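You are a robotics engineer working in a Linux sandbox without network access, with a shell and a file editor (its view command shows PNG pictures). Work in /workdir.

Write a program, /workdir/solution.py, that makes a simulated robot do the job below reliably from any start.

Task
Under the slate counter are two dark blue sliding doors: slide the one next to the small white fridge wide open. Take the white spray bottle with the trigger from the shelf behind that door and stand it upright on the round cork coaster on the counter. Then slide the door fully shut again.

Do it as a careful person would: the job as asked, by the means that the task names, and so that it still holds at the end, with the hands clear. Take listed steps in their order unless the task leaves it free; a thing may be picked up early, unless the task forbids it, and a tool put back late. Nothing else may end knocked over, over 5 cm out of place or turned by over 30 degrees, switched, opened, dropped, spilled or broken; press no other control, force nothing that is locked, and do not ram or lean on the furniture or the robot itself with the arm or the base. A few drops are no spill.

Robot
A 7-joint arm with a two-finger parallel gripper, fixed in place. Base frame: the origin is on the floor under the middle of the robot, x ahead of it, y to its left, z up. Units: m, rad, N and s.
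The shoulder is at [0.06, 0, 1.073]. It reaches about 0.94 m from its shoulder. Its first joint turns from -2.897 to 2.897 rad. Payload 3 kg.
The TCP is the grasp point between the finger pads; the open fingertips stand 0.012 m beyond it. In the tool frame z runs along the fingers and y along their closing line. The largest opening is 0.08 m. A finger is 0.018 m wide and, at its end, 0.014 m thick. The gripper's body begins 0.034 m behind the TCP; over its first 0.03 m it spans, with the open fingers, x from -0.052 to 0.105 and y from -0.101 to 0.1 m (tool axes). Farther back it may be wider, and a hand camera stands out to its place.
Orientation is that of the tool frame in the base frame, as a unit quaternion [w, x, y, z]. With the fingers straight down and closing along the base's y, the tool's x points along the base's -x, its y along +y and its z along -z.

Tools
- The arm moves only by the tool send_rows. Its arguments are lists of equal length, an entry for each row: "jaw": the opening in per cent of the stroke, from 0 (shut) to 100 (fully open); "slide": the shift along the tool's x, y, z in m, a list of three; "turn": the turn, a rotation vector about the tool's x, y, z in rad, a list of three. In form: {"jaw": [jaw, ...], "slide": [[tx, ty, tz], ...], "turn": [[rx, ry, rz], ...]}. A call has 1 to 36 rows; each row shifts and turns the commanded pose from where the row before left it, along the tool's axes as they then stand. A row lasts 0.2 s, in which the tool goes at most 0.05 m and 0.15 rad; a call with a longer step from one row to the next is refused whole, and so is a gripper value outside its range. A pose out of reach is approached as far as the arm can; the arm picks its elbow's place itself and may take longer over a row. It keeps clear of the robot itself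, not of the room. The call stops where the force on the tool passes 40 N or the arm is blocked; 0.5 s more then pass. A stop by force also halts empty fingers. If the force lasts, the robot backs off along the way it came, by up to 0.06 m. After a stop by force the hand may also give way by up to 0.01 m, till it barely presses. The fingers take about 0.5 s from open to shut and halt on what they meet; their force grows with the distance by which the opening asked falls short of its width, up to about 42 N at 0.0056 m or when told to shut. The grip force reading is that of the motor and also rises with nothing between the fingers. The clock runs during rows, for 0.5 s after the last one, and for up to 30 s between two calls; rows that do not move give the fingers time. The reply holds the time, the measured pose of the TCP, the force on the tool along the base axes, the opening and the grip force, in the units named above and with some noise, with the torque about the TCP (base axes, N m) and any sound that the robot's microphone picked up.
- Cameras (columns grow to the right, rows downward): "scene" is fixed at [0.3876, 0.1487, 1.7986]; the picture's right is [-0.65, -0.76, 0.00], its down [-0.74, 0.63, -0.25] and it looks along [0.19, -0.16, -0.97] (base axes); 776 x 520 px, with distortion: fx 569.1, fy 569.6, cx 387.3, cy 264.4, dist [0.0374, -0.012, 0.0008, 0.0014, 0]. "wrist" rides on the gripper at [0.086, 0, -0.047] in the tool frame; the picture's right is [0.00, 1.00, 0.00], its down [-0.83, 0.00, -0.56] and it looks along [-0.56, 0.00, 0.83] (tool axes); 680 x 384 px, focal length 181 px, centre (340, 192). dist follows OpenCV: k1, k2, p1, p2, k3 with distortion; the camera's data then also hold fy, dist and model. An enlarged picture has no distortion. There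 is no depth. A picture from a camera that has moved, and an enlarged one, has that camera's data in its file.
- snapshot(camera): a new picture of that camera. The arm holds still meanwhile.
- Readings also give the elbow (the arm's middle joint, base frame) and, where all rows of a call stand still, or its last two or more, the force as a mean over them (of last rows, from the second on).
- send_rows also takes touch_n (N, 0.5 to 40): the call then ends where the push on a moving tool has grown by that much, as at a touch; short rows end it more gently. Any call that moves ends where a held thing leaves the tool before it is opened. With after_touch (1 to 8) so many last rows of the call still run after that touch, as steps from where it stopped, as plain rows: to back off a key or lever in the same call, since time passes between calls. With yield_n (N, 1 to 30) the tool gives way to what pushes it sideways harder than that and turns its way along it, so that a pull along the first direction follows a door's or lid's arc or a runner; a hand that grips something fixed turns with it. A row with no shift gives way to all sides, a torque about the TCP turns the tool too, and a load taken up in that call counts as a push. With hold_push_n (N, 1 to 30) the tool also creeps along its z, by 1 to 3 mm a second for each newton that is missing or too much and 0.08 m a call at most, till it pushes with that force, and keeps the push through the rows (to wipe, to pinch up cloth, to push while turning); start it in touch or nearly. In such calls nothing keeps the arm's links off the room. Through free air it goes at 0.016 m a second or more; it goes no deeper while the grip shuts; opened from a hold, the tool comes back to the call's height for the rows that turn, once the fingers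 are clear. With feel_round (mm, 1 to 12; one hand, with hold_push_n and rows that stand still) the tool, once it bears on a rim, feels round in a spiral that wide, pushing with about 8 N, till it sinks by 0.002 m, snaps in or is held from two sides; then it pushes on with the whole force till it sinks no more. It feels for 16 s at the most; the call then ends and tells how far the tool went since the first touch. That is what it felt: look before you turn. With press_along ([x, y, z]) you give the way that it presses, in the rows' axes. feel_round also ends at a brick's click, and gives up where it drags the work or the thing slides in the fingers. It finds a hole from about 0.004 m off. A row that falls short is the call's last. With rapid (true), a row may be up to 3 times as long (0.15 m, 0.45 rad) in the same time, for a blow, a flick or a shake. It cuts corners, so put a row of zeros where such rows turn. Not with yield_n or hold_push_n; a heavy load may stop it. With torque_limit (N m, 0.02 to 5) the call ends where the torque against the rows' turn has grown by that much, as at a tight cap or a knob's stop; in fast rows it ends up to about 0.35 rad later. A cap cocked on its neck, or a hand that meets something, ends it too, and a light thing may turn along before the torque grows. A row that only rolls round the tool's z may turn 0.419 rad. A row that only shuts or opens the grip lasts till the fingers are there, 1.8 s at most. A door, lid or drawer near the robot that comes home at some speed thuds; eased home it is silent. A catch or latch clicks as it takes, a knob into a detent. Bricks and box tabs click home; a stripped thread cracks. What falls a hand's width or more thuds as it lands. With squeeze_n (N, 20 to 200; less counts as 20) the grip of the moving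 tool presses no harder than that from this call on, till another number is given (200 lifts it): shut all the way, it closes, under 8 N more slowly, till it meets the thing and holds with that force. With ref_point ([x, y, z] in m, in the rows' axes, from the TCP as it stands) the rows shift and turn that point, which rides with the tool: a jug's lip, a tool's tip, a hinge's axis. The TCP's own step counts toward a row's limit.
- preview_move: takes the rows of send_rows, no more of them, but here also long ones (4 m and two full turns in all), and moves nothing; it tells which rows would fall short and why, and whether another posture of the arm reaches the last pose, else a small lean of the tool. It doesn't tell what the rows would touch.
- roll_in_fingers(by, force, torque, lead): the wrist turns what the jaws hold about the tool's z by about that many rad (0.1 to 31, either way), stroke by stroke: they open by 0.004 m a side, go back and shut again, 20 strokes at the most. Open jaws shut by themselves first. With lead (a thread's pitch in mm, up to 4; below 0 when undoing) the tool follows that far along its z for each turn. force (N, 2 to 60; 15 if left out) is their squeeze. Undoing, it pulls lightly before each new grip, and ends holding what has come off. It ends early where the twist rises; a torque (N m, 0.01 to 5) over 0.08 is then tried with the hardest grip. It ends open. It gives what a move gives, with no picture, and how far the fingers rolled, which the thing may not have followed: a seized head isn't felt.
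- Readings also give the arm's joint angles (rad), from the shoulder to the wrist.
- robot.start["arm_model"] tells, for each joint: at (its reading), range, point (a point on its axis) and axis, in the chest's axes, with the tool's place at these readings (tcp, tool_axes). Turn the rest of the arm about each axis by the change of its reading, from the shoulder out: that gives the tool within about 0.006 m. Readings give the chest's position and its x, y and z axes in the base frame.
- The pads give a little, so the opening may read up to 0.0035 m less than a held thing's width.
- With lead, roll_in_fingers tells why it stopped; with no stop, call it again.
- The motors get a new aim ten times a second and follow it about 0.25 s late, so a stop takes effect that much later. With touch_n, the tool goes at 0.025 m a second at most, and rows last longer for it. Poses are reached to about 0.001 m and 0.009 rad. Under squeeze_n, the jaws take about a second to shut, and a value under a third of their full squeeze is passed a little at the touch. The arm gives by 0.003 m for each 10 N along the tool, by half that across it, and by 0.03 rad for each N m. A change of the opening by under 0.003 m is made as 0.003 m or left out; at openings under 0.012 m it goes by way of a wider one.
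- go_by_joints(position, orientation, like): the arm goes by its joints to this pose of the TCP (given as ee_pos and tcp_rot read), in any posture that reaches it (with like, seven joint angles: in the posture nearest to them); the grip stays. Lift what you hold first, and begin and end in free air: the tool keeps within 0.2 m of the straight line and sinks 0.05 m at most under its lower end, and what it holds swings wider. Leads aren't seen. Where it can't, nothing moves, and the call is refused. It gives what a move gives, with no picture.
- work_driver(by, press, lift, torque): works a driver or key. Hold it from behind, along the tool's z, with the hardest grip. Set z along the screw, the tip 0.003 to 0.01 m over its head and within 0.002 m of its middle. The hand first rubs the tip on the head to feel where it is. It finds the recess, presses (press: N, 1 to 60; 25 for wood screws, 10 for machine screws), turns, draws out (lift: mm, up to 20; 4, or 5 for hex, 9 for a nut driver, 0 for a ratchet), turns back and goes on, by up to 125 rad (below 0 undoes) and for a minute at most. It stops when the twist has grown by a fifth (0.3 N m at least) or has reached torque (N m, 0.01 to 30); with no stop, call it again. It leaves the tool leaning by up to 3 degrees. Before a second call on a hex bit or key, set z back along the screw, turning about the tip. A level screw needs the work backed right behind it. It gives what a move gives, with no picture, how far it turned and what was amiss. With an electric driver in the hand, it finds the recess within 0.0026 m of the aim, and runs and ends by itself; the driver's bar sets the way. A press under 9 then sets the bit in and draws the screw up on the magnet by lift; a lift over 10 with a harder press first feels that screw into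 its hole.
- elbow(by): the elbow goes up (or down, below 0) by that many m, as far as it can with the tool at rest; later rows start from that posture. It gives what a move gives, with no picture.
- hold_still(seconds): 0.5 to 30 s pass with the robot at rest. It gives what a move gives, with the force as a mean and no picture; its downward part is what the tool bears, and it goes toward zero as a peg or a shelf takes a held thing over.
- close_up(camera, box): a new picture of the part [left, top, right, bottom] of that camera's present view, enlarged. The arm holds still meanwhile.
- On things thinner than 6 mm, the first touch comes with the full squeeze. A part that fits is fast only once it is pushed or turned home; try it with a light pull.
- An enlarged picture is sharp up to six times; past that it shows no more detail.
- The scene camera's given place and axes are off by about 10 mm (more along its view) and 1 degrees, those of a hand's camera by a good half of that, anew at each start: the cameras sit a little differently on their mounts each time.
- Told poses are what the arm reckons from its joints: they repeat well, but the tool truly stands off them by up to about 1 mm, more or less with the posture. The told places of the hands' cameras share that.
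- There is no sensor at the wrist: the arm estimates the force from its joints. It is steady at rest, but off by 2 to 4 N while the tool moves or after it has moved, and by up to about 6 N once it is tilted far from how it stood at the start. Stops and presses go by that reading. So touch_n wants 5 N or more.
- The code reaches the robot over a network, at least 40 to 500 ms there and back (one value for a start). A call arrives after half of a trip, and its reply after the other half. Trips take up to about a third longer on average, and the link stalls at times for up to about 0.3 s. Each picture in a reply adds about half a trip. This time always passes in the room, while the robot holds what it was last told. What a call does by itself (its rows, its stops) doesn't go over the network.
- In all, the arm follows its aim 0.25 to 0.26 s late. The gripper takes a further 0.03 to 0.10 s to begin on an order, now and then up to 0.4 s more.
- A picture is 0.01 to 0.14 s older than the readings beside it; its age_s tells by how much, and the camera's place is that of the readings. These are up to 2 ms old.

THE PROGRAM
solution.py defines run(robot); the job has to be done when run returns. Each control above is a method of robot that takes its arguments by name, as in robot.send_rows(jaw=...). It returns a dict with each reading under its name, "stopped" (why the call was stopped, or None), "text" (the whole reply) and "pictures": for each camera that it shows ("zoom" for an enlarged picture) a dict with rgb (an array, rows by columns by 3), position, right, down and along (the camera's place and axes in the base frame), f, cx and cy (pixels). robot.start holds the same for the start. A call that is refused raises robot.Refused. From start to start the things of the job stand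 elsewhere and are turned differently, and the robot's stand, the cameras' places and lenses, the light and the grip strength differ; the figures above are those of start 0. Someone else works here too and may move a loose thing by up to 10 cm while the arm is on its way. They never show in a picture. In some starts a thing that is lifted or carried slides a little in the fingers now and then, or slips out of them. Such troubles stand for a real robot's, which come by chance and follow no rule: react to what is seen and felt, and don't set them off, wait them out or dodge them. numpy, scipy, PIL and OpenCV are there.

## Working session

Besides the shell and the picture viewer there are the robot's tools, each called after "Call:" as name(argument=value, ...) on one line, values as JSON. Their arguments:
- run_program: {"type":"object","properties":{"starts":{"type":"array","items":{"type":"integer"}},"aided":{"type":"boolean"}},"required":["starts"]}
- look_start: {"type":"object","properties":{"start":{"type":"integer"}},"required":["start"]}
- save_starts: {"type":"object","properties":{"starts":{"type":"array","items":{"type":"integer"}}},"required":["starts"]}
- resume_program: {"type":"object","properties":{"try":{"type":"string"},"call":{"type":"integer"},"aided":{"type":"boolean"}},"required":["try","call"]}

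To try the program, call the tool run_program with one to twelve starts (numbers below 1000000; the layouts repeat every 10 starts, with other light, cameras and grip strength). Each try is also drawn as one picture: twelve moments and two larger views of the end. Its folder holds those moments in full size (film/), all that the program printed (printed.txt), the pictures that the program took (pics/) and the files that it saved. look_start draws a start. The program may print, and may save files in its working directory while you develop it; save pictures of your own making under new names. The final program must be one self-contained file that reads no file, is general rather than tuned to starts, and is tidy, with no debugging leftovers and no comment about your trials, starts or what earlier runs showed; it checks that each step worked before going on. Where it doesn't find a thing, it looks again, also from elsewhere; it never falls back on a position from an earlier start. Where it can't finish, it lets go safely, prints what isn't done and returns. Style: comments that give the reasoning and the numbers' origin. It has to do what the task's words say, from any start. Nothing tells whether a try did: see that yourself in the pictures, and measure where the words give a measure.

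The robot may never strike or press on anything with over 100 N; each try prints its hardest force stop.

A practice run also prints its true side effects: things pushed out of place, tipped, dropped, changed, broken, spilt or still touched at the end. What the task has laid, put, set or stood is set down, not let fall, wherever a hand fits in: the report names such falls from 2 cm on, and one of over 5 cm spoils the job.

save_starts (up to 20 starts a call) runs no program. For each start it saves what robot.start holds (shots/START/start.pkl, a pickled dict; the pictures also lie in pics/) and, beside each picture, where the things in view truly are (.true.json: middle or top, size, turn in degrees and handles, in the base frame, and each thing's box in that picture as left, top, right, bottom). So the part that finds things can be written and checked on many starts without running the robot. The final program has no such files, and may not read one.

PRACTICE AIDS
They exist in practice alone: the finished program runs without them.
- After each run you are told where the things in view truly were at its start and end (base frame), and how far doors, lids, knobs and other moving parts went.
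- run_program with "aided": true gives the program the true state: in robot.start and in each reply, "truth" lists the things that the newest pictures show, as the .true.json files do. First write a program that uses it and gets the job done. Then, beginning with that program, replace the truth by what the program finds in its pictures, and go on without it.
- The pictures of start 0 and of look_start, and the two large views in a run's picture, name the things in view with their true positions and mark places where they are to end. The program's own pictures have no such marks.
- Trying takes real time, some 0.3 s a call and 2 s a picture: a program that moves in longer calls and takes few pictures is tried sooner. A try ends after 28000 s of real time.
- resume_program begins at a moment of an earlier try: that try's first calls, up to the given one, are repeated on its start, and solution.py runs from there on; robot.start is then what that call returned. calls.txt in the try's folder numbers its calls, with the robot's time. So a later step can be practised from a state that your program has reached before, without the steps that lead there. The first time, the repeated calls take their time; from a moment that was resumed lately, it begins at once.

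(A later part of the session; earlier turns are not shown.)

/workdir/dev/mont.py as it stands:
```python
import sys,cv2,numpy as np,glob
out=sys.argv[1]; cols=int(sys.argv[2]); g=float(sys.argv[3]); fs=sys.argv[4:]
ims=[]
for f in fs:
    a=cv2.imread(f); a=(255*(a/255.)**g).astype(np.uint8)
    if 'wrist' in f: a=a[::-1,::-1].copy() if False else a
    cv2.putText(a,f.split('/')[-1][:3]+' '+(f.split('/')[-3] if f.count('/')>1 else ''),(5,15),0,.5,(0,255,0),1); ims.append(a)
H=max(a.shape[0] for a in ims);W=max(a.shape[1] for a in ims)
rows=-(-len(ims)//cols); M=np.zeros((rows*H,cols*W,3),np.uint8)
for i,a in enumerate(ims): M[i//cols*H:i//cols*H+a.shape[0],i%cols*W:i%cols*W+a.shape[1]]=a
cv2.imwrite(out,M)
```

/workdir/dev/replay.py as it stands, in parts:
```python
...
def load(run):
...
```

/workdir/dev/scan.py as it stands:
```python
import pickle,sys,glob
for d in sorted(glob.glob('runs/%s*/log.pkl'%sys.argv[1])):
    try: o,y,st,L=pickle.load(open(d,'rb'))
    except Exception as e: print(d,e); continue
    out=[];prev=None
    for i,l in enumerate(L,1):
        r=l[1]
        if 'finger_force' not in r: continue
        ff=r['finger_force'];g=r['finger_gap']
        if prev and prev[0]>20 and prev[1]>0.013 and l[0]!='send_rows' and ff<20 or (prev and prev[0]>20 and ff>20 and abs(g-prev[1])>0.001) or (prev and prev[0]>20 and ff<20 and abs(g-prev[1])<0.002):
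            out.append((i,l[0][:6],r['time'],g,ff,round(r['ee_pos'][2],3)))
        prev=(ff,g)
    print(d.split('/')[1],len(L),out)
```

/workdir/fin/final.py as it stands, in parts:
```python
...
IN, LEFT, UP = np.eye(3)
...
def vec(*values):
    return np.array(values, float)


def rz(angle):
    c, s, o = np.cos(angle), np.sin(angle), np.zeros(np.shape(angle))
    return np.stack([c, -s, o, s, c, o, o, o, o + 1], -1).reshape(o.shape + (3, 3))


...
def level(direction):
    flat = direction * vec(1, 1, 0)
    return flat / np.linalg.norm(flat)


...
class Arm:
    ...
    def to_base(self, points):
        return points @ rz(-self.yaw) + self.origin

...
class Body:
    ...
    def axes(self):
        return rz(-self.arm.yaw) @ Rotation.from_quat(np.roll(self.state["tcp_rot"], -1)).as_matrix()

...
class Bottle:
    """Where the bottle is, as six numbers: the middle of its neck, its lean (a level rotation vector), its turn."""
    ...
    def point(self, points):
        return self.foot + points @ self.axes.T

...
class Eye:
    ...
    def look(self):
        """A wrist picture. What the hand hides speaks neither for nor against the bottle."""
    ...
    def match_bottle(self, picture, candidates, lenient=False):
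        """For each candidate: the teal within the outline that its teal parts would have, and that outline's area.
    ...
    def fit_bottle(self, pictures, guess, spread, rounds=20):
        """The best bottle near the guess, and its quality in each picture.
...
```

```bash
cd /workdir; python dev/scan.py 025; cut -c1-215 runs/025_start115/trace.txt | sed -n '/^7[0-9] /,$p' | head -110
```

```text
025_start102 121 []
025_start108 154 [(75, 'go_by_', 112.2, 0.0293, 19.1, 0.658)]
025_start110 121 []
025_start111 145 []
025_start112 113 [(60, 'go_by_', 76.4, 0.0294, 38.2, 0.748)]
025_start113 151 [(50, 'go_by_', 82.3, 0.0162, 41.7, 0.703)]
025_start114 121 []
025_start115 134 [(53, 'go_by_', 91.3, 0.0164, 26.0, 0.703), (93, 'go_by_', 152.7, 0.0271, 23.0, 1.175), (99, 'go_by_', 163.2, 0.0244, 21.5, 1.185), (100, 'hold_s', 165.9, 0.0233, 24.6, 1.185), (103, 'go_by_', 168.7, 0.0218, 20.4, 1.185), (104, 'hold_s', 171.4, 0.0141, 25.7, 1.184), (119, 'go_by_', 194.4, 0.0105, 25.8, 1.183)]
025_start116 133 []
025_start117 142 []
025_start118 147 []
025_start119 126 []
70 go_by_j 118.4 [0.069  0.1548 0.6303] F [0.5 2.2 1.3] gap 0.0462 ff 0.0 q [-0.7   1.5   0.48  1.49  2.47  1.23 -0.27] cl 0.092 sl 0.23 off 0.01  
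71 snapshot
   approach [0.98 0.99 0.99] [ 0.1654  0.1553  0.6301  0.      0.     -0.0541]
72 go_by_j 120.6 [0.1169 0.1556 0.6297] F [0.9 2.9 1.2] gap 0.0462 ff 0.1 q [-0.56  1.55  0.43  1.27  2.55  1.15 -0.18] cl 0.064 sl 0.18 off 0.02  
73 snapshot
   approach [0.99 0.99 0.96] [ 0.1659  0.1553  0.63    0.      0.     -0.074 ]
74 send_ro 122.9 [0.1281 0.1551 0.6301] F [ 1.4  2.8 -0.4] gap 0.0462 ff 0.0 q [-0.54  1.57  0.43  1.2   2.55  1.13 -0.17] cl 0.058 sl 0.15 {'touch_n': 8}  
75 send_ro 125.0 [0.1631 0.1547 0.6299] F [2.  3.  0.4] gap 0.0462 ff 0.0 q [-0.45  1.67  0.43  0.95  2.55  1.01 -0.1 ] cl 0.050 sl 0.06 {'touch_n': 8}  
76 send_ro 126.8 [0.1635 0.1549 0.6301] F [2.4 3.4 0.6] gap 0.0304 ff 25.9 q [-0.45  1.67  0.43  0.94  2.55  1.01 -0.1 ] cl 0.049 sl 0.06 {}  
77 send_ro 128.1 [0.1633 0.154  0.643 ] F [ 1.7  1.5 -6. ] gap 0.0304 ff 26.4 q [-0.48  1.62  0.44  1.02  2.55  1.02 -0.12] cl 0.047 sl 0.11 {}  
78 snapshot
   held 0.88 [ 0.1656  0.1555  0.6413  0.0168  0.0016 -0.0566] [ 0.0023  0.0015 -0.0017]
79 go_by_j 130.4 [0.142  0.1557 0.6512] F [ 1.3  3.2 -6.8] gap 0.0304 ff 25.6 q [-0.5   1.52  0.4   1.21  2.6   1.11 -0.14] cl 0.054 sl 0.21 off 0.02  
80 go_by_j 131.5 [0.1227 0.1552 0.66  ] F [ 1.7  1.7 -7.1] gap 0.0304 ff 26.2 q [-0.55  1.46  0.4   1.35  2.6   1.16 -0.17] cl 0.061 sl 0.27 off 0.01  
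81 go_by_j 132.8 [0.0711 0.1554 0.66  ] F [ 1.2  2.3 -7.8] gap 0.0304 ff 26.0 q [-0.68  1.39  0.44  1.58  2.54  1.26 -0.26] cl 0.092 sl 0.32 off 0.01  
82 go_by_j 134.1 [0.0203 0.155  0.6597] F [ 2.5  1.6 -7. ] gap 0.0304 ff 26.1 q [-0.73  1.33  0.41  1.77  2.52  1.37 -0.29] cl 0.127 sl 0.35 off 0.00  
83 snapshot
   held 0.95 [ 0.0225  0.1557  0.6592  0.0207  0.0113 -0.0577] [ 0.0023  0.0007 -0.0005]
84 snapshot
   coaster scene 0.89 [0.058 0.284 0.916] 
85 go_by_j 138.5 [-0.1212  0.1613  0.5919] F [ 2.3  2.5 -6.8] gap 0.0296 ff 24.7 q [-0.83  1.42  0.2   1.79  1.85  1.5  -0.14] cl 0.142 sl 0.31 off 0.01  
86 go_by_j 140.4 [-0.29    0.117   0.5795] F [ 1.9  1.  -6.8] gap 0.0296 ff 24.4 q [-0.99  1.44  0.01  1.73  1.17  1.65 -0.04] cl 0.126 sl 0.29 off 0.01  
87 go_by_j 142.2 [-0.4563  0.0202  0.6287] F [ 3.5  0.9 -8.1] gap 0.0296 ff 25.0 q [-1.13  1.38 -0.13  1.57  0.53  1.9  -0.03] cl 0.066 sl 0.35 off 0.00  
88 go_by_j 143.4 [-0.5423 -0.0226  0.6589] F [ 3.   0.3 -8.6] gap 0.0296 ff 24.7 q [-1.22  1.34 -0.19  1.54  0.32  1.98 -0.11] cl 0.099 sl 0.39 off 0.01  
89 go_by_j 144.8 [-0.6094 -0.0501  0.7108] F [ 3.6 -1.  -9.6] gap 0.0296 ff 24.7 q [-0.92  1.24 -0.38  1.67 -0.02  1.92 -0.39] cl 0.119 sl 0.48 off 0.00  
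90 go_by_j 146.8 [-0.4982 -0.1818  0.8644] F [ 4.6 -0.6 -9.9] gap 0.0292 ff 22.5 q [-0.24  1.06 -0.73  1.82 -0.51  1.69 -0.75] cl 0.122 sl 0.66 off 0.00  
91 go_by_j 148.8 [-0.2221 -0.1622  1.0592] F [ 2.6  1.7 -9.8] gap 0.0290 ff 22.4 q [ 0.39  0.84 -1.03  1.84 -0.92  1.44 -0.99] cl 0.078 sl 0.89 off 0.02  
92 go_by_j 150.4 [-0.0317 -0.0104  1.2084] F [ 2.5  0.4 -9.7] gap 0.0290 ff 22.5 q [ 0.81  0.64 -1.18  1.76 -1.19  1.25 -1.15] cl 0.083 sl 1.09 off 0.01  
93 go_by_j 152.7 [0.0622 0.6166 1.1753] F [ 1.5  1.8 -7.8] gap 0.0271 ff 23.0 q [ 1.33  0.72 -0.91  1.52 -1.4   0.95 -1.04] cl 0.135 sl 1.00 off 0.04  
94 hold_st 155.4 [0.0623 0.6163 1.1751] F [ 1.7  1.6 -8. ] gap 0.0271 ff 22.6 q [ 1.33  0.72 -0.91  1.52 -1.4   0.95 -1.04] cl 0.135 sl 1.00   
95 snapshot
   held 0.97 [ 0.0546  0.6209  1.1651 -0.0421 -0.0163 -0.7092] [-0.0077  0.0046 -0.01  ]
   coaster wrist 0.0 [0.1   0.28  0.916] 
96 go_by_j 157.8 [0.1208 0.5936 1.1839] F [ 0.9  2.4 -7.1] gap 0.0269 ff 22.9 q [ 1.18  0.84 -0.93  1.33 -1.26  0.82 -1.13] cl 0.129 sl 0.86 off 0.00  
97 hold_st 160.5 [0.1207 0.5936 1.1844] F [ 1.1  1.9 -7.6] gap 0.0269 ff 22.4 q [ 1.18  0.84 -0.93  1.32 -1.25  0.82 -1.13] cl 0.129 sl 0.86   
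98 snapshot
   held 0.74 [ 0.1101  0.6008  1.1743  0.      0.     -0.671 ] [-0.0106  0.0073 -0.0101]
   coaster wrist 0.0 [0.092 0.286 0.916] 
99 go_by_j 163.2 [0.076  0.6892 1.1851] F [ 1.9  3.1 -8.8] gap 0.0244 ff 21.5 q [ 1.2   0.87 -0.78  1.18 -1.21  1.03 -1.23] cl 0.131 sl 0.71 off 0.02  
100 hold_st 165.9 [0.0755 0.689  1.1851] F [ 2.2  1.6 -6.5] gap 0.0233 ff 24.6 q [ 1.21  0.87 -0.79  1.18 -1.21  1.03 -1.23] cl 0.131 sl 0.71   
101 snapshot
   held 0.92 [ 0.064   0.6966  1.1746  0.      0.     -0.6857] [-0.0115  0.0075 -0.0105]
   coaster wrist -0.35 [0.024 0.554 0.916] 
102 snapshot
   coaster scene 0.88 [0.058 0.284 0.916] 
103 go_by_j 168.7 [0.0759 0.6082 1.185 ] F [ 2.5  3.6 -7. ] gap 0.0218 ff 20.4 q [ 1.23  0.68 -0.8   1.47 -1.42  0.96 -1.07] cl 0.133 sl 1.01 off 0.00  
104 hold_st 171.4 [0.0765 0.6078 1.1839] F [ 2.6  1.7 -6.4] gap 0.0141 ff 25.7 q [ 1.23  0.68 -0.8   1.47 -1.42  0.96 -1.06] cl 0.133 sl 1.01   
105 snapshot
   held 0.9 [ 0.0596  0.6176  1.1732  0.      0.     -0.6795] [-0.0169  0.0098 -0.0107]
   coaster wrist -0.0 [0.026 0.548 0.916] 
106 go_by_j 173.8 [0.1295 0.5898 1.1838] F [ 1.4  3.6 -7.7] gap 0.0139 ff 25.9 q [ 1.1   0.81 -0.83  1.29 -1.33  0.86 -1.12] cl 0.128 sl 0.83 off 0.02  
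107 hold_st 176.5 [0.1299 0.5894 1.184 ] F [ 1.5  2.2 -7.9] gap 0.0139 ff 25.4 q [ 1.1   0.81 -0.83  1.29 -1.33  0.86 -1.12] cl 0.128 sl 0.82   
108 snapshot
   held 0.91 [ 0.1134  0.5989  1.1735  0.      0.     -0.6804] [-0.0165  0.0096 -0.0105]
   coaster wrist 0.0 [0.03  0.466 0.916] 
109 go_by_j 178.8 [0.082  0.6861 1.1843] F [ 1.8  1.5 -8.6] gap 0.0137 ff 26.1 q [ 1.17  0.87 -0.75  1.16 -1.24  1.04 -1.22] cl 0.130 sl 0.69 off 0.02  
110 hold_st 181.6 [0.0818 0.6866 1.184 ] F [ 2.2  2.3 -8.5] gap 0.0134 ff 26.1 q [ 1.17  0.87 -0.75  1.16 -1.24  1.04 -1.22] cl 0.130 sl 0.69   
111 snapshot
   held 0.92 [ 0.065   0.6965  1.1736  0.      0.     -0.6828] [-0.0168  0.0099 -0.0104]
   coaster wrist -0.24 [0.024 0.554 0.916] 
112 snapshot
   coaster scene 0.88 [0.058 0.284 0.916] 
113 go_by_j 184.4 [0.0813 0.6063 1.1835] F [ 1.8  3.  -6.7] gap 0.0134 ff 25.5 q [ 1.26  0.72 -0.88  1.46 -1.38  0.92 -1.06] cl 0.133 sl 1.00 off 0.02  
114 hold_st 187.2 [0.0815 0.6056 1.1839] F [ 0.4  2.1 -7. ] gap 0.0132 ff 26.2 q [ 1.26  0.72 -0.88  1.46 -1.38  0.92 -1.06] cl 0.133 sl 1.00   
115 snapshot
   held 0.92 [ 0.0649  0.6157  1.1733  0.      0.     -0.6792] [-0.0166  0.0101 -0.0106]
   coaster wrist 0.0 [0.034 0.548 0.916] 
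116 go_by_j 189.4 [0.1295 0.5894 1.1844] F [ 2.5  2.7 -7. ] gap 0.0130 ff 26.2 q [ 1.14  0.84 -0.9   1.3  -1.28  0.83 -1.12] cl 0.128 sl 0.83 off 0.02  
117 hold_st 192.2 [0.1292 0.589  1.1841] F [ 0.7  2.7 -7.7] gap 0.0128 ff 25.9 q [ 1.14  0.84 -0.91  1.3  -1.29  0.83 -1.12] cl 0.128 sl 0.83   
118 snapshot
   held 0.93 [ 0.1128  0.5988  1.1738  0.      0.     -0.6837] [-0.0164  0.0098 -0.0103]
   coaster wrist 0.0 [0.036 0.542 0.916] 
119 go_by_j 194.4 [0.0816 0.6859 1.1834] F [ 2.4  2.3 -7.6] gap 0.0105 ff 25.8 q [ 1.21  0.9  -0.82  1.17 -1.2   1.01 -1.22] cl 0.131 sl 0.70 off 0.02  
120 hold_st 197.1 [0.0813 0.6863 1.1839] F [ 1.7  3.5 -7.4] gap 0.0103 ff 26.1 q [ 1.21  0.9  -0.83  1.17 -1.2   1.01 -1.22] cl 0.131 sl 0.70   
121 snapshot
122 send_ro 201.6 [0.0118 0.7259 1.1848] F [ 2.4  2.7 -7.8] gap 0.0103 ff 26.1 q [ 1.4   0.83 -0.86  1.3  -1.2   1.11 -1.2 ] cl 0.137 sl 0.83 {'touch_n': 8}  
123 go_by_j 203.6 [-0.1018  0.7251  1.1035] F [ 1.8  2.5 -6.3] gap 0.0103 ff 25.9 q [ 1.75  0.48 -0.98  1.9  -1.46  0.79 -0.93] cl 0.130 sl 1.11 off 0.04  
124 snapshot
125 go_by_j 205.4 [-0.0882  0.7677  1.1034] F [ 0.8  2.7 -7.7] gap 0.0103 ff 26.1 q [ 1.58  0.69 -0.79  1.56 -1.09  1.08 -1.14] cl 0.147 sl 1.03 off 0.01  
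126 snapshot
   survey [0] None
127 go_by_j 207.7 [-0.0948  0.7056  1.115 ] F [ 0.   1.8 -7.5] gap 0.0103 ff 26.2 q [ 1.64  0.33 -0.87  1.98 -1.74  0.78 -0.83] cl 0.147 sl 1.06 off 0.05  
128 go_by_j 208.7 [-0.1038  0.6966  1.1039] F [ 1.4  3.2 -6.6] gap 0.0103 ff 26.1 q [ 1.64  0.28 -0.87  2.04 -1.84  0.74 -0.78] cl 0.148 sl 0.99 off 0.06  
129 snapshot
   survey [0] None
130 go_by_j 210.6 [-0.1009  0.7248  1.1031] F [ 1.1  2.8 -6. ] gap 0.0103 ff 26.3 q [ 1.75  0.48 -0.98  1.9  -1.47  0.78 -0.93] cl 0.131 sl 1.11 off 0.04  
131 snapshot
   survey [0] None
132 go_by_j 212.8 [-0.0848  0.6818  1.1168] F [ 1.3  2.4 -8.2] gap 0.0103 ff 26.3 q [ 1.64  0.26 -0.95  2.05 -2.12  0.64 -0.6 ] cl 0.155 sl 0.74 off 0.05  
133 go_by_j 214.4 [-0.0943  0.6373  1.1033] F [ 1.8  1.6 -6.1] gap 0.0103 ff 25.6 q [ 1.57  0.1  -0.94  2.15 -2.6   0.51 -0.35] cl 0.168 sl 0.26 off 0.06  
134 snapshot
   survey [0] None
```

View /workdir/runs/025_start115/film.png

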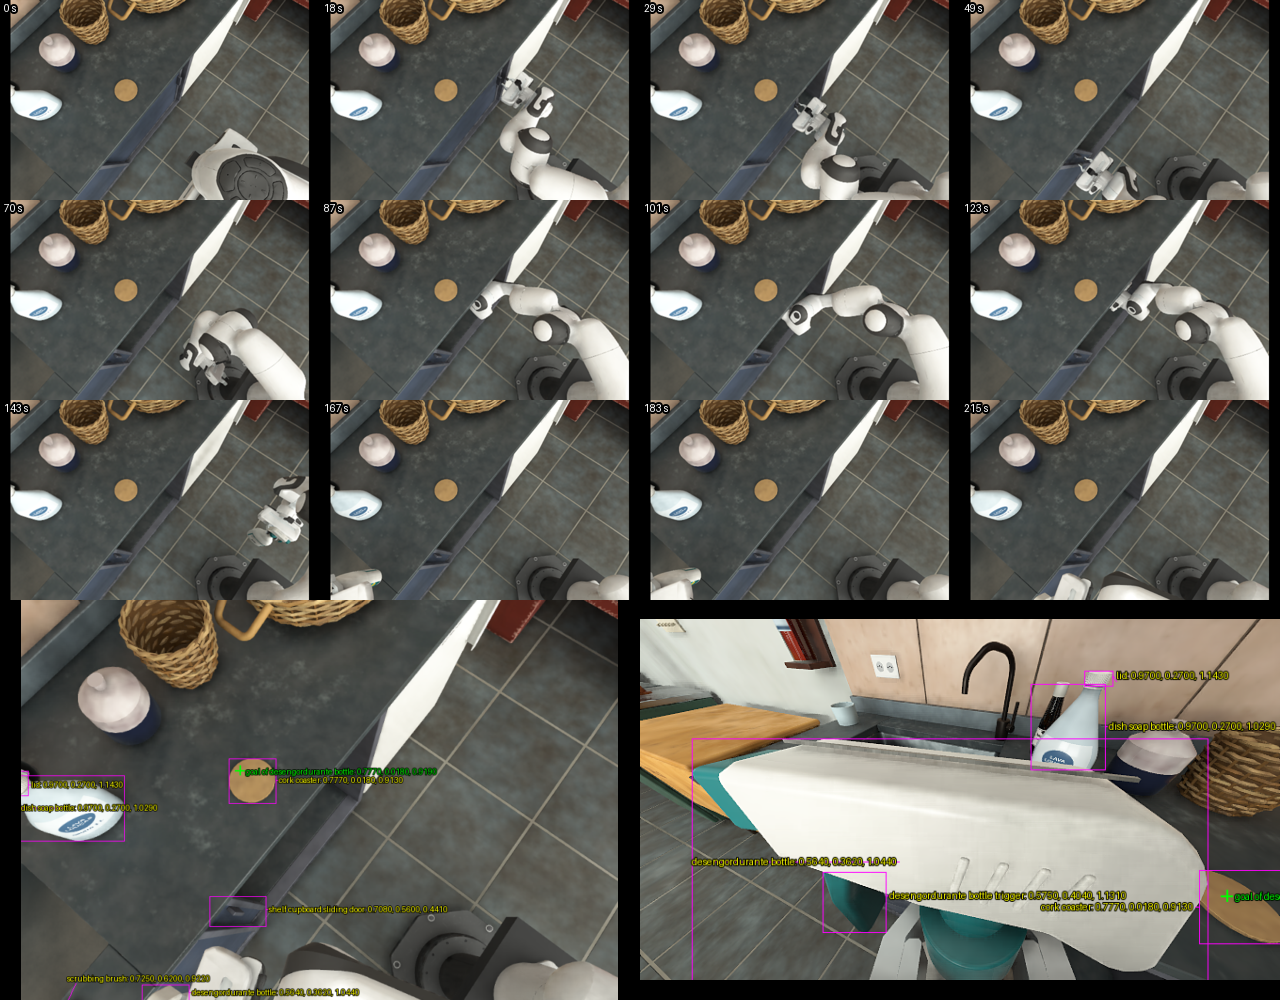

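```bash
cd /workdir && python dev/mont.py dev/m.png 2 0.8 $(ls runs/025_start115/pics/*_wrist.png | tail -15 | head -6); for k in 102 108 112; do grep "held\|coaster" runs/025_start$k/trace.txt; done; for d in runs/025_*; do echo $d $(grep "coaster wrist" $d/trace.txt | awk '{print $3}') / $(grep -c "hear\|sound" $d/trace.txt); done; grep -h "hear\|sound" runs/025_*/trace.txt | cut -c1-300 | head
```

```text
   held 0.83 [0.2117 0.1338 0.6406 0.0135 0.002  0.016 ] [ 0.0027  0.0002 -0.0015]
   held 0.94 [0.0216 0.1675 0.6591 0.0166 0.017  0.0324] [ 0.0021 -0.0002 -0.0015]
   coaster scene 1.0 [0.196 0.266 0.916] 
   held 0.98 [ 0.0356  0.556   1.168  -0.0074  0.019   0.1738] [ 0.0012 -0.0001 -0.0079]
   coaster wrist 0.99 [0.19  0.274 0.916] 
   held 0.92 [ 0.191   0.2738  1.1627 -0.0289 -0.0538 -0.3683] [ 0.002  -0.0012 -0.0095]
   coaster hover 0.0 [0.176 0.546 0.916] 
   held 0.94 [ 0.1884  0.2751  1.1246 -0.0178 -0.0262 -0.3604] [-0.0006  0.0001 -0.0102]
   held 0.97 [ 0.1897  0.2736  1.1053  0.0026  0.0054 -0.3599] [-0.0013 -0.0002 -0.0101]
   coaster under 0.14 [0.19  0.272 0.916] [0.1936 0.2721 0.9158]
   coaster under 0.14 [0.192 0.272 0.916] [0.1936 0.2721 0.9158]
   held 0.91 [0.223  0.116  0.6396 0.0228 0.0046 0.0237] [ 0.0031  0.0007 -0.0016]
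   held 0.96 [ 0.0206  0.1496  0.6476  0.0079 -0.0477  0.0039] [ 0.0006  0.0009 -0.0106]
   coaster scene 0.99 [0.184 0.266 0.916] 
   held 0.98 [ 0.1021  0.5863  1.1752 -0.023  -0.0227 -0.1224] [-0.0023  0.0009 -0.0107]
   coaster wrist 0.98 [0.186 0.254 0.916] 
   held 0.95 [ 0.1844  0.2557  1.1652 -0.0039  0.0066 -0.6613] [-0.0026  0.0025 -0.0106]
   coaster hover 0.0 [0.058 0.236 0.916] 
   held 0.99 [ 0.187   0.2525  1.1245 -0.0025 -0.0068 -0.6588] [-0.0026  0.0022 -0.0106]
   held 0.99 [ 0.1861  0.2537  1.105   0.0007  0.0082 -0.6595] [-0.0028  0.0025 -0.0104]
   coaster under 0.12 [0.188 0.254 0.916] [0.1897 0.2521 0.9149]
   coaster under 0.13 [0.188 0.254 0.916] [0.1897 0.2521 0.9149]
   held 0.87 [0.211  0.134  0.6407 0.0105 0.0075 0.0144] [ 0.0022 -0.0004 -0.0004]
   held 0.95 [0.0218 0.1675 0.6586 0.0167 0.0045 0.0348] [ 0.0021 -0.0011 -0.0006]
   coaster scene 1.0 [0.198 0.268 0.916] 
   held 0.99 [ 0.0366  0.5584  1.1647 -0.0058 -0.1084  0.1739] [ 0.0005 -0.0004 -0.0103]
   coaster wrist 0.99 [0.192 0.272 0.916] 
   held 0.95 [ 0.1922  0.2723  1.1638  0.0058  0.028  -0.0794] [-0.0007 -0.0002 -0.0107]
   coaster hover 0.0 [0.278 0.244 0.916] 
   held 0.95 [ 0.1911  0.2722  1.1247  0.0001  0.0009 -0.0751] [-0.0007 -0.0002 -0.0107]
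   held 0.97 [ 0.1929  0.2714  1.1057  0.0045 -0.0034 -0.0742] [-0.0007 -0.0002 -0.0108]
   coaster under 0.19 [0.19  0.272 0.916] [0.1952 0.2746 0.9166]
   coaster under 0.18 [0.19  0.272 0.916] [0.1952 0.2746 0.9166]
runs/025_start102 0.99 / 0
runs/025_start108 0.98 / 0
runs/025_start110 1.0 / 1
runs/025_start111 1.0 / 0
runs/025_start112 0.99 / 0
runs/025_start113 0.98 / 1
runs/025_start114 1.0 / 1
runs/025_start115 0.0 0.0 -0.35 -0.0 0.0 -0.24 0.0 0.0 / 0
runs/025_start116 0.98 / 1
runs/025_start117 0.97 / 0
runs/025_start118 1.0 / 0
runs/025_start119 1.0 / 0
115 send_ro 190.4 [-0.0081 -0.0003  0.6151] F [ 2.  -1.8  1.1] gap 0.0120 ff 31.2 q [ 0.58  1.69 -0.78  1.89 -2.81  1.42  0.89] cl 0.082 sl 0.04 {'touch_n': 10} stopped in row 21: the force on the tool changed by as much as was asked; the commanded pose now lies on the row's line, as far along as th
145 send_ro 232.5 [-0.0079 -0.0005  0.615 ] F [ 3.1 -0.3  1.7] gap 0.0121 ff 41.6 q [-0.92  1.41  0.3   1.34  2.14  0.92  0.16] cl 0.081 sl 0.32 {'touch_n': 10} stopped in row 20: the force on the tool changed by as much as was asked; the commanded pose now lies on the row's line, as far along as th
115 send_ro 174.7 [-0.0087 -0.0009  0.616 ] F [0.9 0.2 2.7] gap 0.0120 ff 26.8 q [ 0.38  1.66 -0.63  1.8  -2.74  1.7   0.71] cl 0.084 sl 0.07 {'touch_n': 10} stopped in row 21: the force on the tool changed by as much as was asked; the commanded pose now lies on the row's line, as far along as the t
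127 send_ro 181.0 [-0.0083 -0.0004  0.6156] F [0.1 2.1 2.9] gap 0.0119 ff 27.9 q [ 1.24  1.54 -0.52  1.85 -2.72  1.66  0.57] cl 0.084 sl 0.14 {'touch_n': 10} stopped in row 21: the force on the tool changed by as much as was asked; the commanded pose now lies on the row's line, as far along as the t
```

View /workdir/dev/m.png

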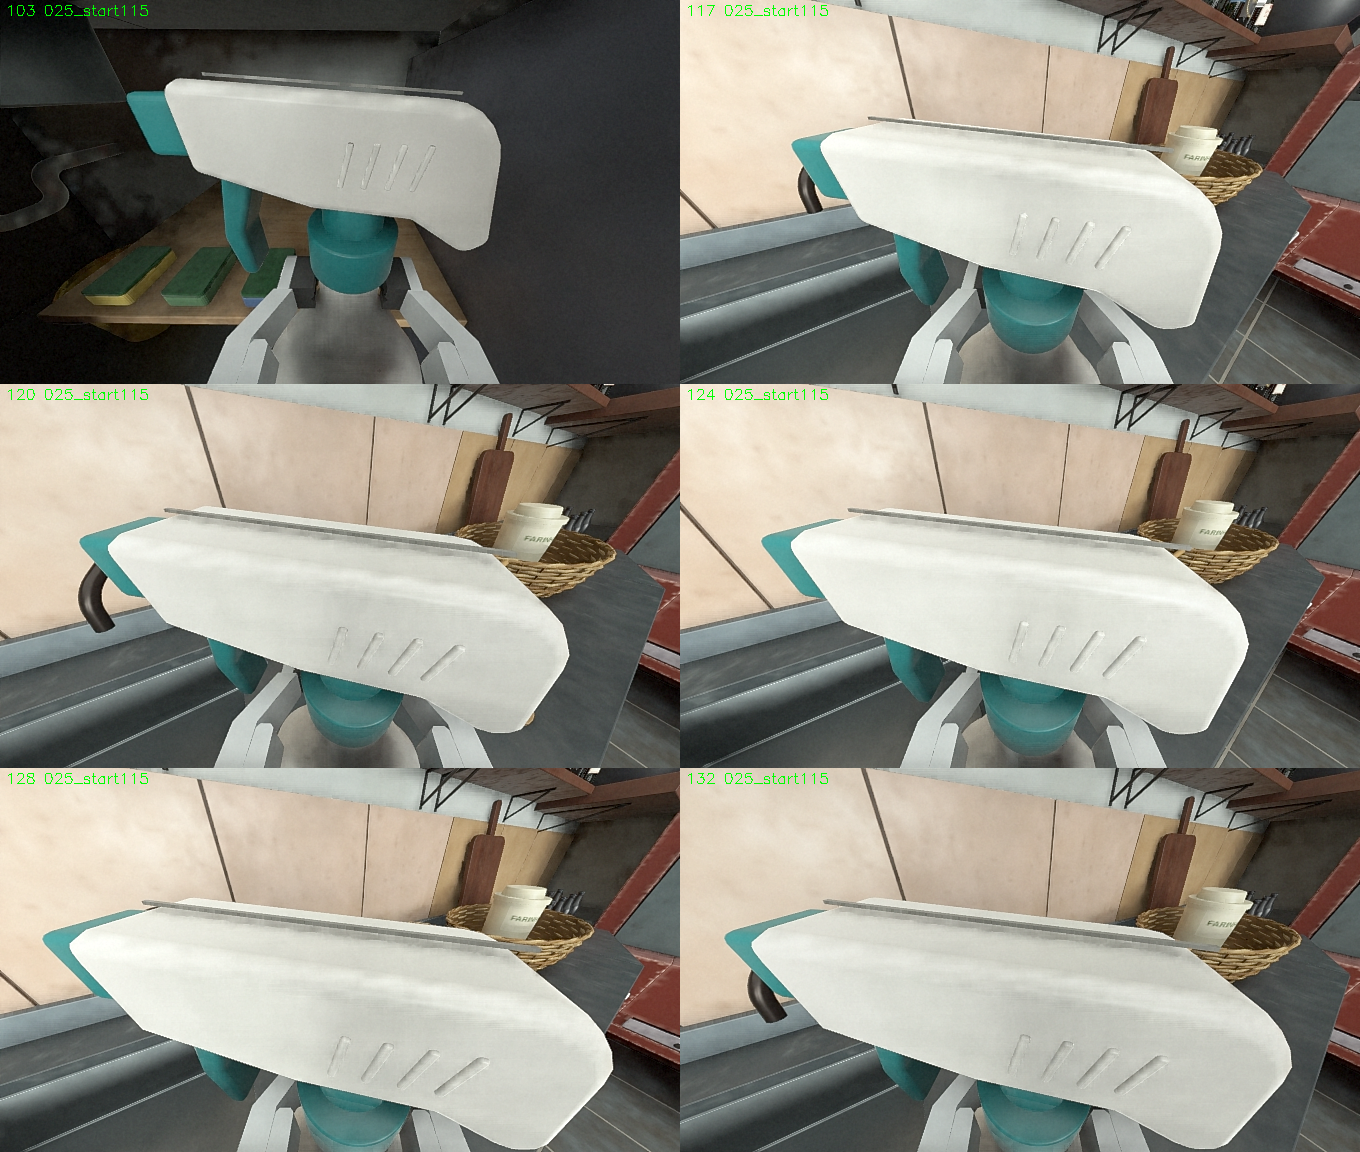

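```bash
cd /workdir && grep -h "hear\|sound" runs/025_*/trace.txt | sed 's/.*\[.\(.*\).\]$/\1/' | cut -c1-200; grep -B3 -A2 "hear\|sound" runs/025_start110/trace.txt | cut -c1-150
cat > dev/an40.py <<'E'
import sys; sys.path.insert(0,'/workdir/dev')
from replay import *
for run,calls in (('017_start102',(57,67,73)),('017_start108',(98,100,103)),('025_start115',(95,98,101,105,108,121))):
    j,L,W,at=load(run)
    for i in calls:
        at(i); pic=j.eye.look(); place,axes=j.body.pose; f=level(axes[:,2]); yaw=np.arctan2(f[1],f[0])
        if run=='017_start102' and i>57: continue
        for inn,down in ((-0.003,0.01),(0.016,0.01),(0.016,0.029)):
            g=Bottle([*place-inn*f-down*UP,0,0,yaw])
            b,(q,)=j.eye.fit_bottle([pic],g,[0.002,0.002,0.004,0.06,0.06,0.1])
            sc=j.eye.match_bottle(pic,b.numbers[None])[0][0]
            print(run,i,j.body.gap,(inn,down),'q %.2f sc %5d'%(q,sc),(b.neck-place)@rz(yaw),'lean',np.degrees(b.numbers[3:5]@rz(yaw)[:2,:2]).round(1),'turn %.2f'%(b.turn-yaw),'centre',j.arm.to_base(b.point(vec(0,0,0.135))).round(3))
E
python dev/an40.py
```

```text
heard: thud
heard: thud
heard: thud
heard: thud
112 send_ro 182.1 [-0.0081  0.1401  0.6152] F [0.2 3.1 1.6] gap 0.0120 ff 30.9 q [ 0.8   1.52 -0.65  2.   -2.69  1.31  0.75] cl 0.124 sl 0.17 {}  
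113 send_ro 183.8 [-0.0083  0.0697  0.6153] F [1.  2.9 2.4] gap 0.0120 ff 31.2 q [ 0.7   1.6  -0.71  1.96 -2.75  1.37  0.83] cl 0.113 sl 0.11 {}  
114 send_ro 185.5 [-0.0081  0.0149  0.6152] F [0.6 3.6 3.9] gap 0.0120 ff 30.8 q [ 0.61  1.67 -0.76  1.91 -2.8   1.41  0.88] cl 0.085 sl 0.06 {}  
115 send_ro 190.4 [-0.0081 -0.0003  0.6151] F [ 2.  -1.8  1.1] gap 0.0120 ff 31.2 q [ 0.58  1.69 -0.78  1.89 -2.81  1.42  0.89] cl 0.082 sl 0.04 {'tou
116 send_ro 192.3 [-0.0081 -0.0003  0.6151] F [ 2.3 -1.9  1.1] gap 0.0120 ff 31.1 q [ 0.58  1.68 -0.78  1.89 -2.81  1.42  0.89] cl 0.081 sl 0.04 {'tou
117 go_by_j 193.3 [-0.0081 -0.0003  0.6151] F [ 2.1 -2.2  1.2] gap 0.0120 ff 31.1 q [ 0.58  1.68 -0.78  1.89 -2.81  1.42  0.89] cl 0.082 sl 0.04 off 0
calib 0.752158 [-0.0005 -0.0051  0.002   0.      0.      0.0146]
front 4.2251702526832675 [-0.0005 -0.0051  0.002  -0.0094  0.0048  0.0161] [0. 0. 0.] 0.0008376705288128949
017_start102 57 0.0241 (-0.003, 0.01) q 0.95 sc  3674 [-0.0097  0.0031 -0.032 ] lean [ 0.6 -5.7] turn -0.20 centre [ 0.572 -0.213  0.574]
017_start102 57 0.0241 (0.016, 0.01) q 0.94 sc  4281 [-0.0157  0.0004 -0.0299] lean [-0.7 -0.6] turn -0.18 centre [ 0.562 -0.207  0.576]
017_start102 57 0.0241 (0.016, 0.029) q 0.94 sc  4286 [-0.0156  0.0004 -0.03  ] lean [-0.7 -0.7] turn -0.18 centre [ 0.562 -0.207  0.575]
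calib 0.6334113 [-0.0048 -0.0012 -0.0064  0.      0.     -0.0061]
front 3.968885150031249 [-0.0048 -0.0012 -0.0064  0.0052  0.0071 -0.0035] [0. 0. 0.] -0.008939778339943527
017_start108 98 0.0233 (-0.003, 0.01) q 0.93 sc  3892 [-0.0118  0.0018 -0.0294] lean [ 1.9 -4.5] turn -0.16 centre [0.55  0.539 1.091]
017_start108 98 0.0233 (0.016, 0.01) q 0.96 sc  4267 [-0.0173 -0.0006 -0.0274] lean [-0.8  0.3] turn -0.17 centre [0.542 0.531 1.093]
017_start108 98 0.0233 (0.016, 0.029) q 0.96 sc  4277 [-0.0172 -0.0006 -0.0275] lean [-0.8  0.2] turn -0.17 centre [0.542 0.531 1.093]
017_start108 100 0.0233 (-0.003, 0.01) q 0.93 sc  3916 [-0.013   0.0037 -0.0294] lean [ 2.4 -0.8] turn -0.17 centre [0.56  0.543 1.07 ]
017_start108 100 0.0233 (0.016, 0.01) q 0.96 sc  4382 [-0.019  -0.0002 -0.0261] lean [-0.8  4.2] turn -0.17 centre [0.551 0.534 1.074]
017_start108 100 0.0233 (0.016, 0.029) q 0.96 sc  4375 [-0.0188 -0.0003 -0.0262] lean [-0.9  4.1] turn -0.17 centre [0.551 0.533 1.074]
017_start108 103 0.0233 (-0.003, 0.01) q 0.91 sc  3873 [-0.0129  0.004  -0.029 ] lean [ 3.4 -1.1] turn -0.15 centre [0.559 0.542 1.05 ]
017_start108 103 0.0233 (0.016, 0.01) q 0.96 sc  4376 [-0.0199  0.0003 -0.0262] lean [-0.8  5.2] turn -0.17 centre [0.548 0.532 1.053]
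017_start108 103 0.0233 (0.016, 0.029) q 0.96 sc  4376 [-0.0199  0.0002 -0.0262] lean [-0.9  5.1] turn -0.17 centre [0.548 0.532 1.053]
calib 0.7367729 [-0.0056 -0.001   0.0049  0.      0.     -0.0113]
front 4.349404397164283 [-0.0056 -0.001   0.0049  0.0027 -0.0051 -0.0123] [0. 0. 0.] 0.002813529580891629
025_start115 95 0.0271 (-0.003, 0.01) q 0.97 sc  9295 [-0.0092  0.0001 -0.0098] lean [-1.8 -1.7] turn -0.19 centre [0.743 0.352 1.111]
025_start115 95 0.0271 (0.016, 0.01) q 0.97 sc  9338 [-0.0089  0.0002 -0.01  ] lean [-1.6 -2. ] turn -0.19 centre [0.744 0.352 1.111]
025_start115 95 0.0271 (0.016, 0.029) q 0.96 sc  9300 [-0.0094  0.0001 -0.0098] lean [-1.8 -1.6] turn -0.19 centre [0.743 0.352 1.111]
025_start115 98 0.0269 (-0.003, 0.01) q 0.96 sc  7800 [-0.0093  0.0006 -0.0103] lean [-0.3 -4.6] turn -0.19 centre [0.805 0.33  1.12 ]
025_start115 98 0.0269 (0.016, 0.01) q 0.96 sc  7819 [-0.0093  0.0006 -0.0102] lean [-0.4 -4.6] turn -0.19 centre [0.805 0.33  1.12 ]
025_start115 98 0.0269 (0.016, 0.029) q 0.96 sc  7789 [-0.0095  0.0006 -0.0102] lean [-0.4 -4.4] turn -0.19 centre [0.804 0.33  1.12 ]
025_start115 101 0.0233 (-0.003, 0.01) q 0.95 sc  8808 [-0.0115  0.0012 -0.0112] lean [ 0.6 -2.1] turn -0.16 centre [0.756 0.429 1.12 ]
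025_start115 101 0.0233 (0.016, 0.01) q 0.95 sc  9020 [-0.0127  0.0002 -0.0102] lean [-0.5 -1.2] turn -0.17 centre [0.753 0.428 1.121]
025_start115 101 0.0233 (0.016, 0.029) q 0.95 sc  9026 [-0.0128  0.0002 -0.0102] lean [-0.6 -1.2] turn -0.17 centre [0.753 0.428 1.121]
025_start115 105 0.0141 (-0.003, 0.01) q 0.80 sc  5964 [-0.0133  0.0042 -0.0137] lean [ 2.5 -4. ] turn -0.14 centre [0.76  0.352 1.116]
025_start115 105 0.0141 (0.016, 0.01) q 0.96 sc  8220 [-0.0189 -0.0007 -0.0099] lean [-1.4 -1. ] turn -0.17 centre [0.748 0.349 1.12 ]
025_start115 105 0.0141 (0.016, 0.029) q 0.96 sc  8123 [-0.0195 -0.0013 -0.0092] lean [-2.1 -0.6] turn -0.18 centre [0.746 0.348 1.121]
025_start115 108 0.0139 (-0.003, 0.01) q 0.76 sc  4561 [-0.0132  0.0042 -0.0146] lean [-5.9 -0.7] turn -0.18 centre [0.806 0.328 1.116]
025_start115 108 0.0139 (0.016, 0.01) q 0.96 sc  8382 [-0.0189 -0.0008 -0.0094] lean [-1.6 -0.6] turn -0.18 centre [0.801 0.33  1.121]
025_start115 108 0.0139 (0.016, 0.029) q 0.96 sc  8370 [-0.0189 -0.0008 -0.0095] lean [-1.6 -0.6] turn -0.17 centre [0.801 0.33  1.121]
025_start115 121 0.0103 (-0.003, 0.01) q 0.82 sc  5682 [-0.0131  0.0042 -0.015 ] lean [-5.  -0.6] turn -0.17 centre [0.758 0.426 1.115]
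025_start115 121 0.0103 (0.016, 0.01) q 0.97 sc  9527 [-0.0198 -0.0006 -0.0094] lean [-1.6  0.2] turn -0.18 centre [0.751 0.428 1.121]
025_start115 121 0.0103 (0.016, 0.029) q 0.97 sc  9530 [-0.0198 -0.0006 -0.0094] lean [-1.5  0.2] turn -0.18 centre [0.751 0.428 1.12 ]
```

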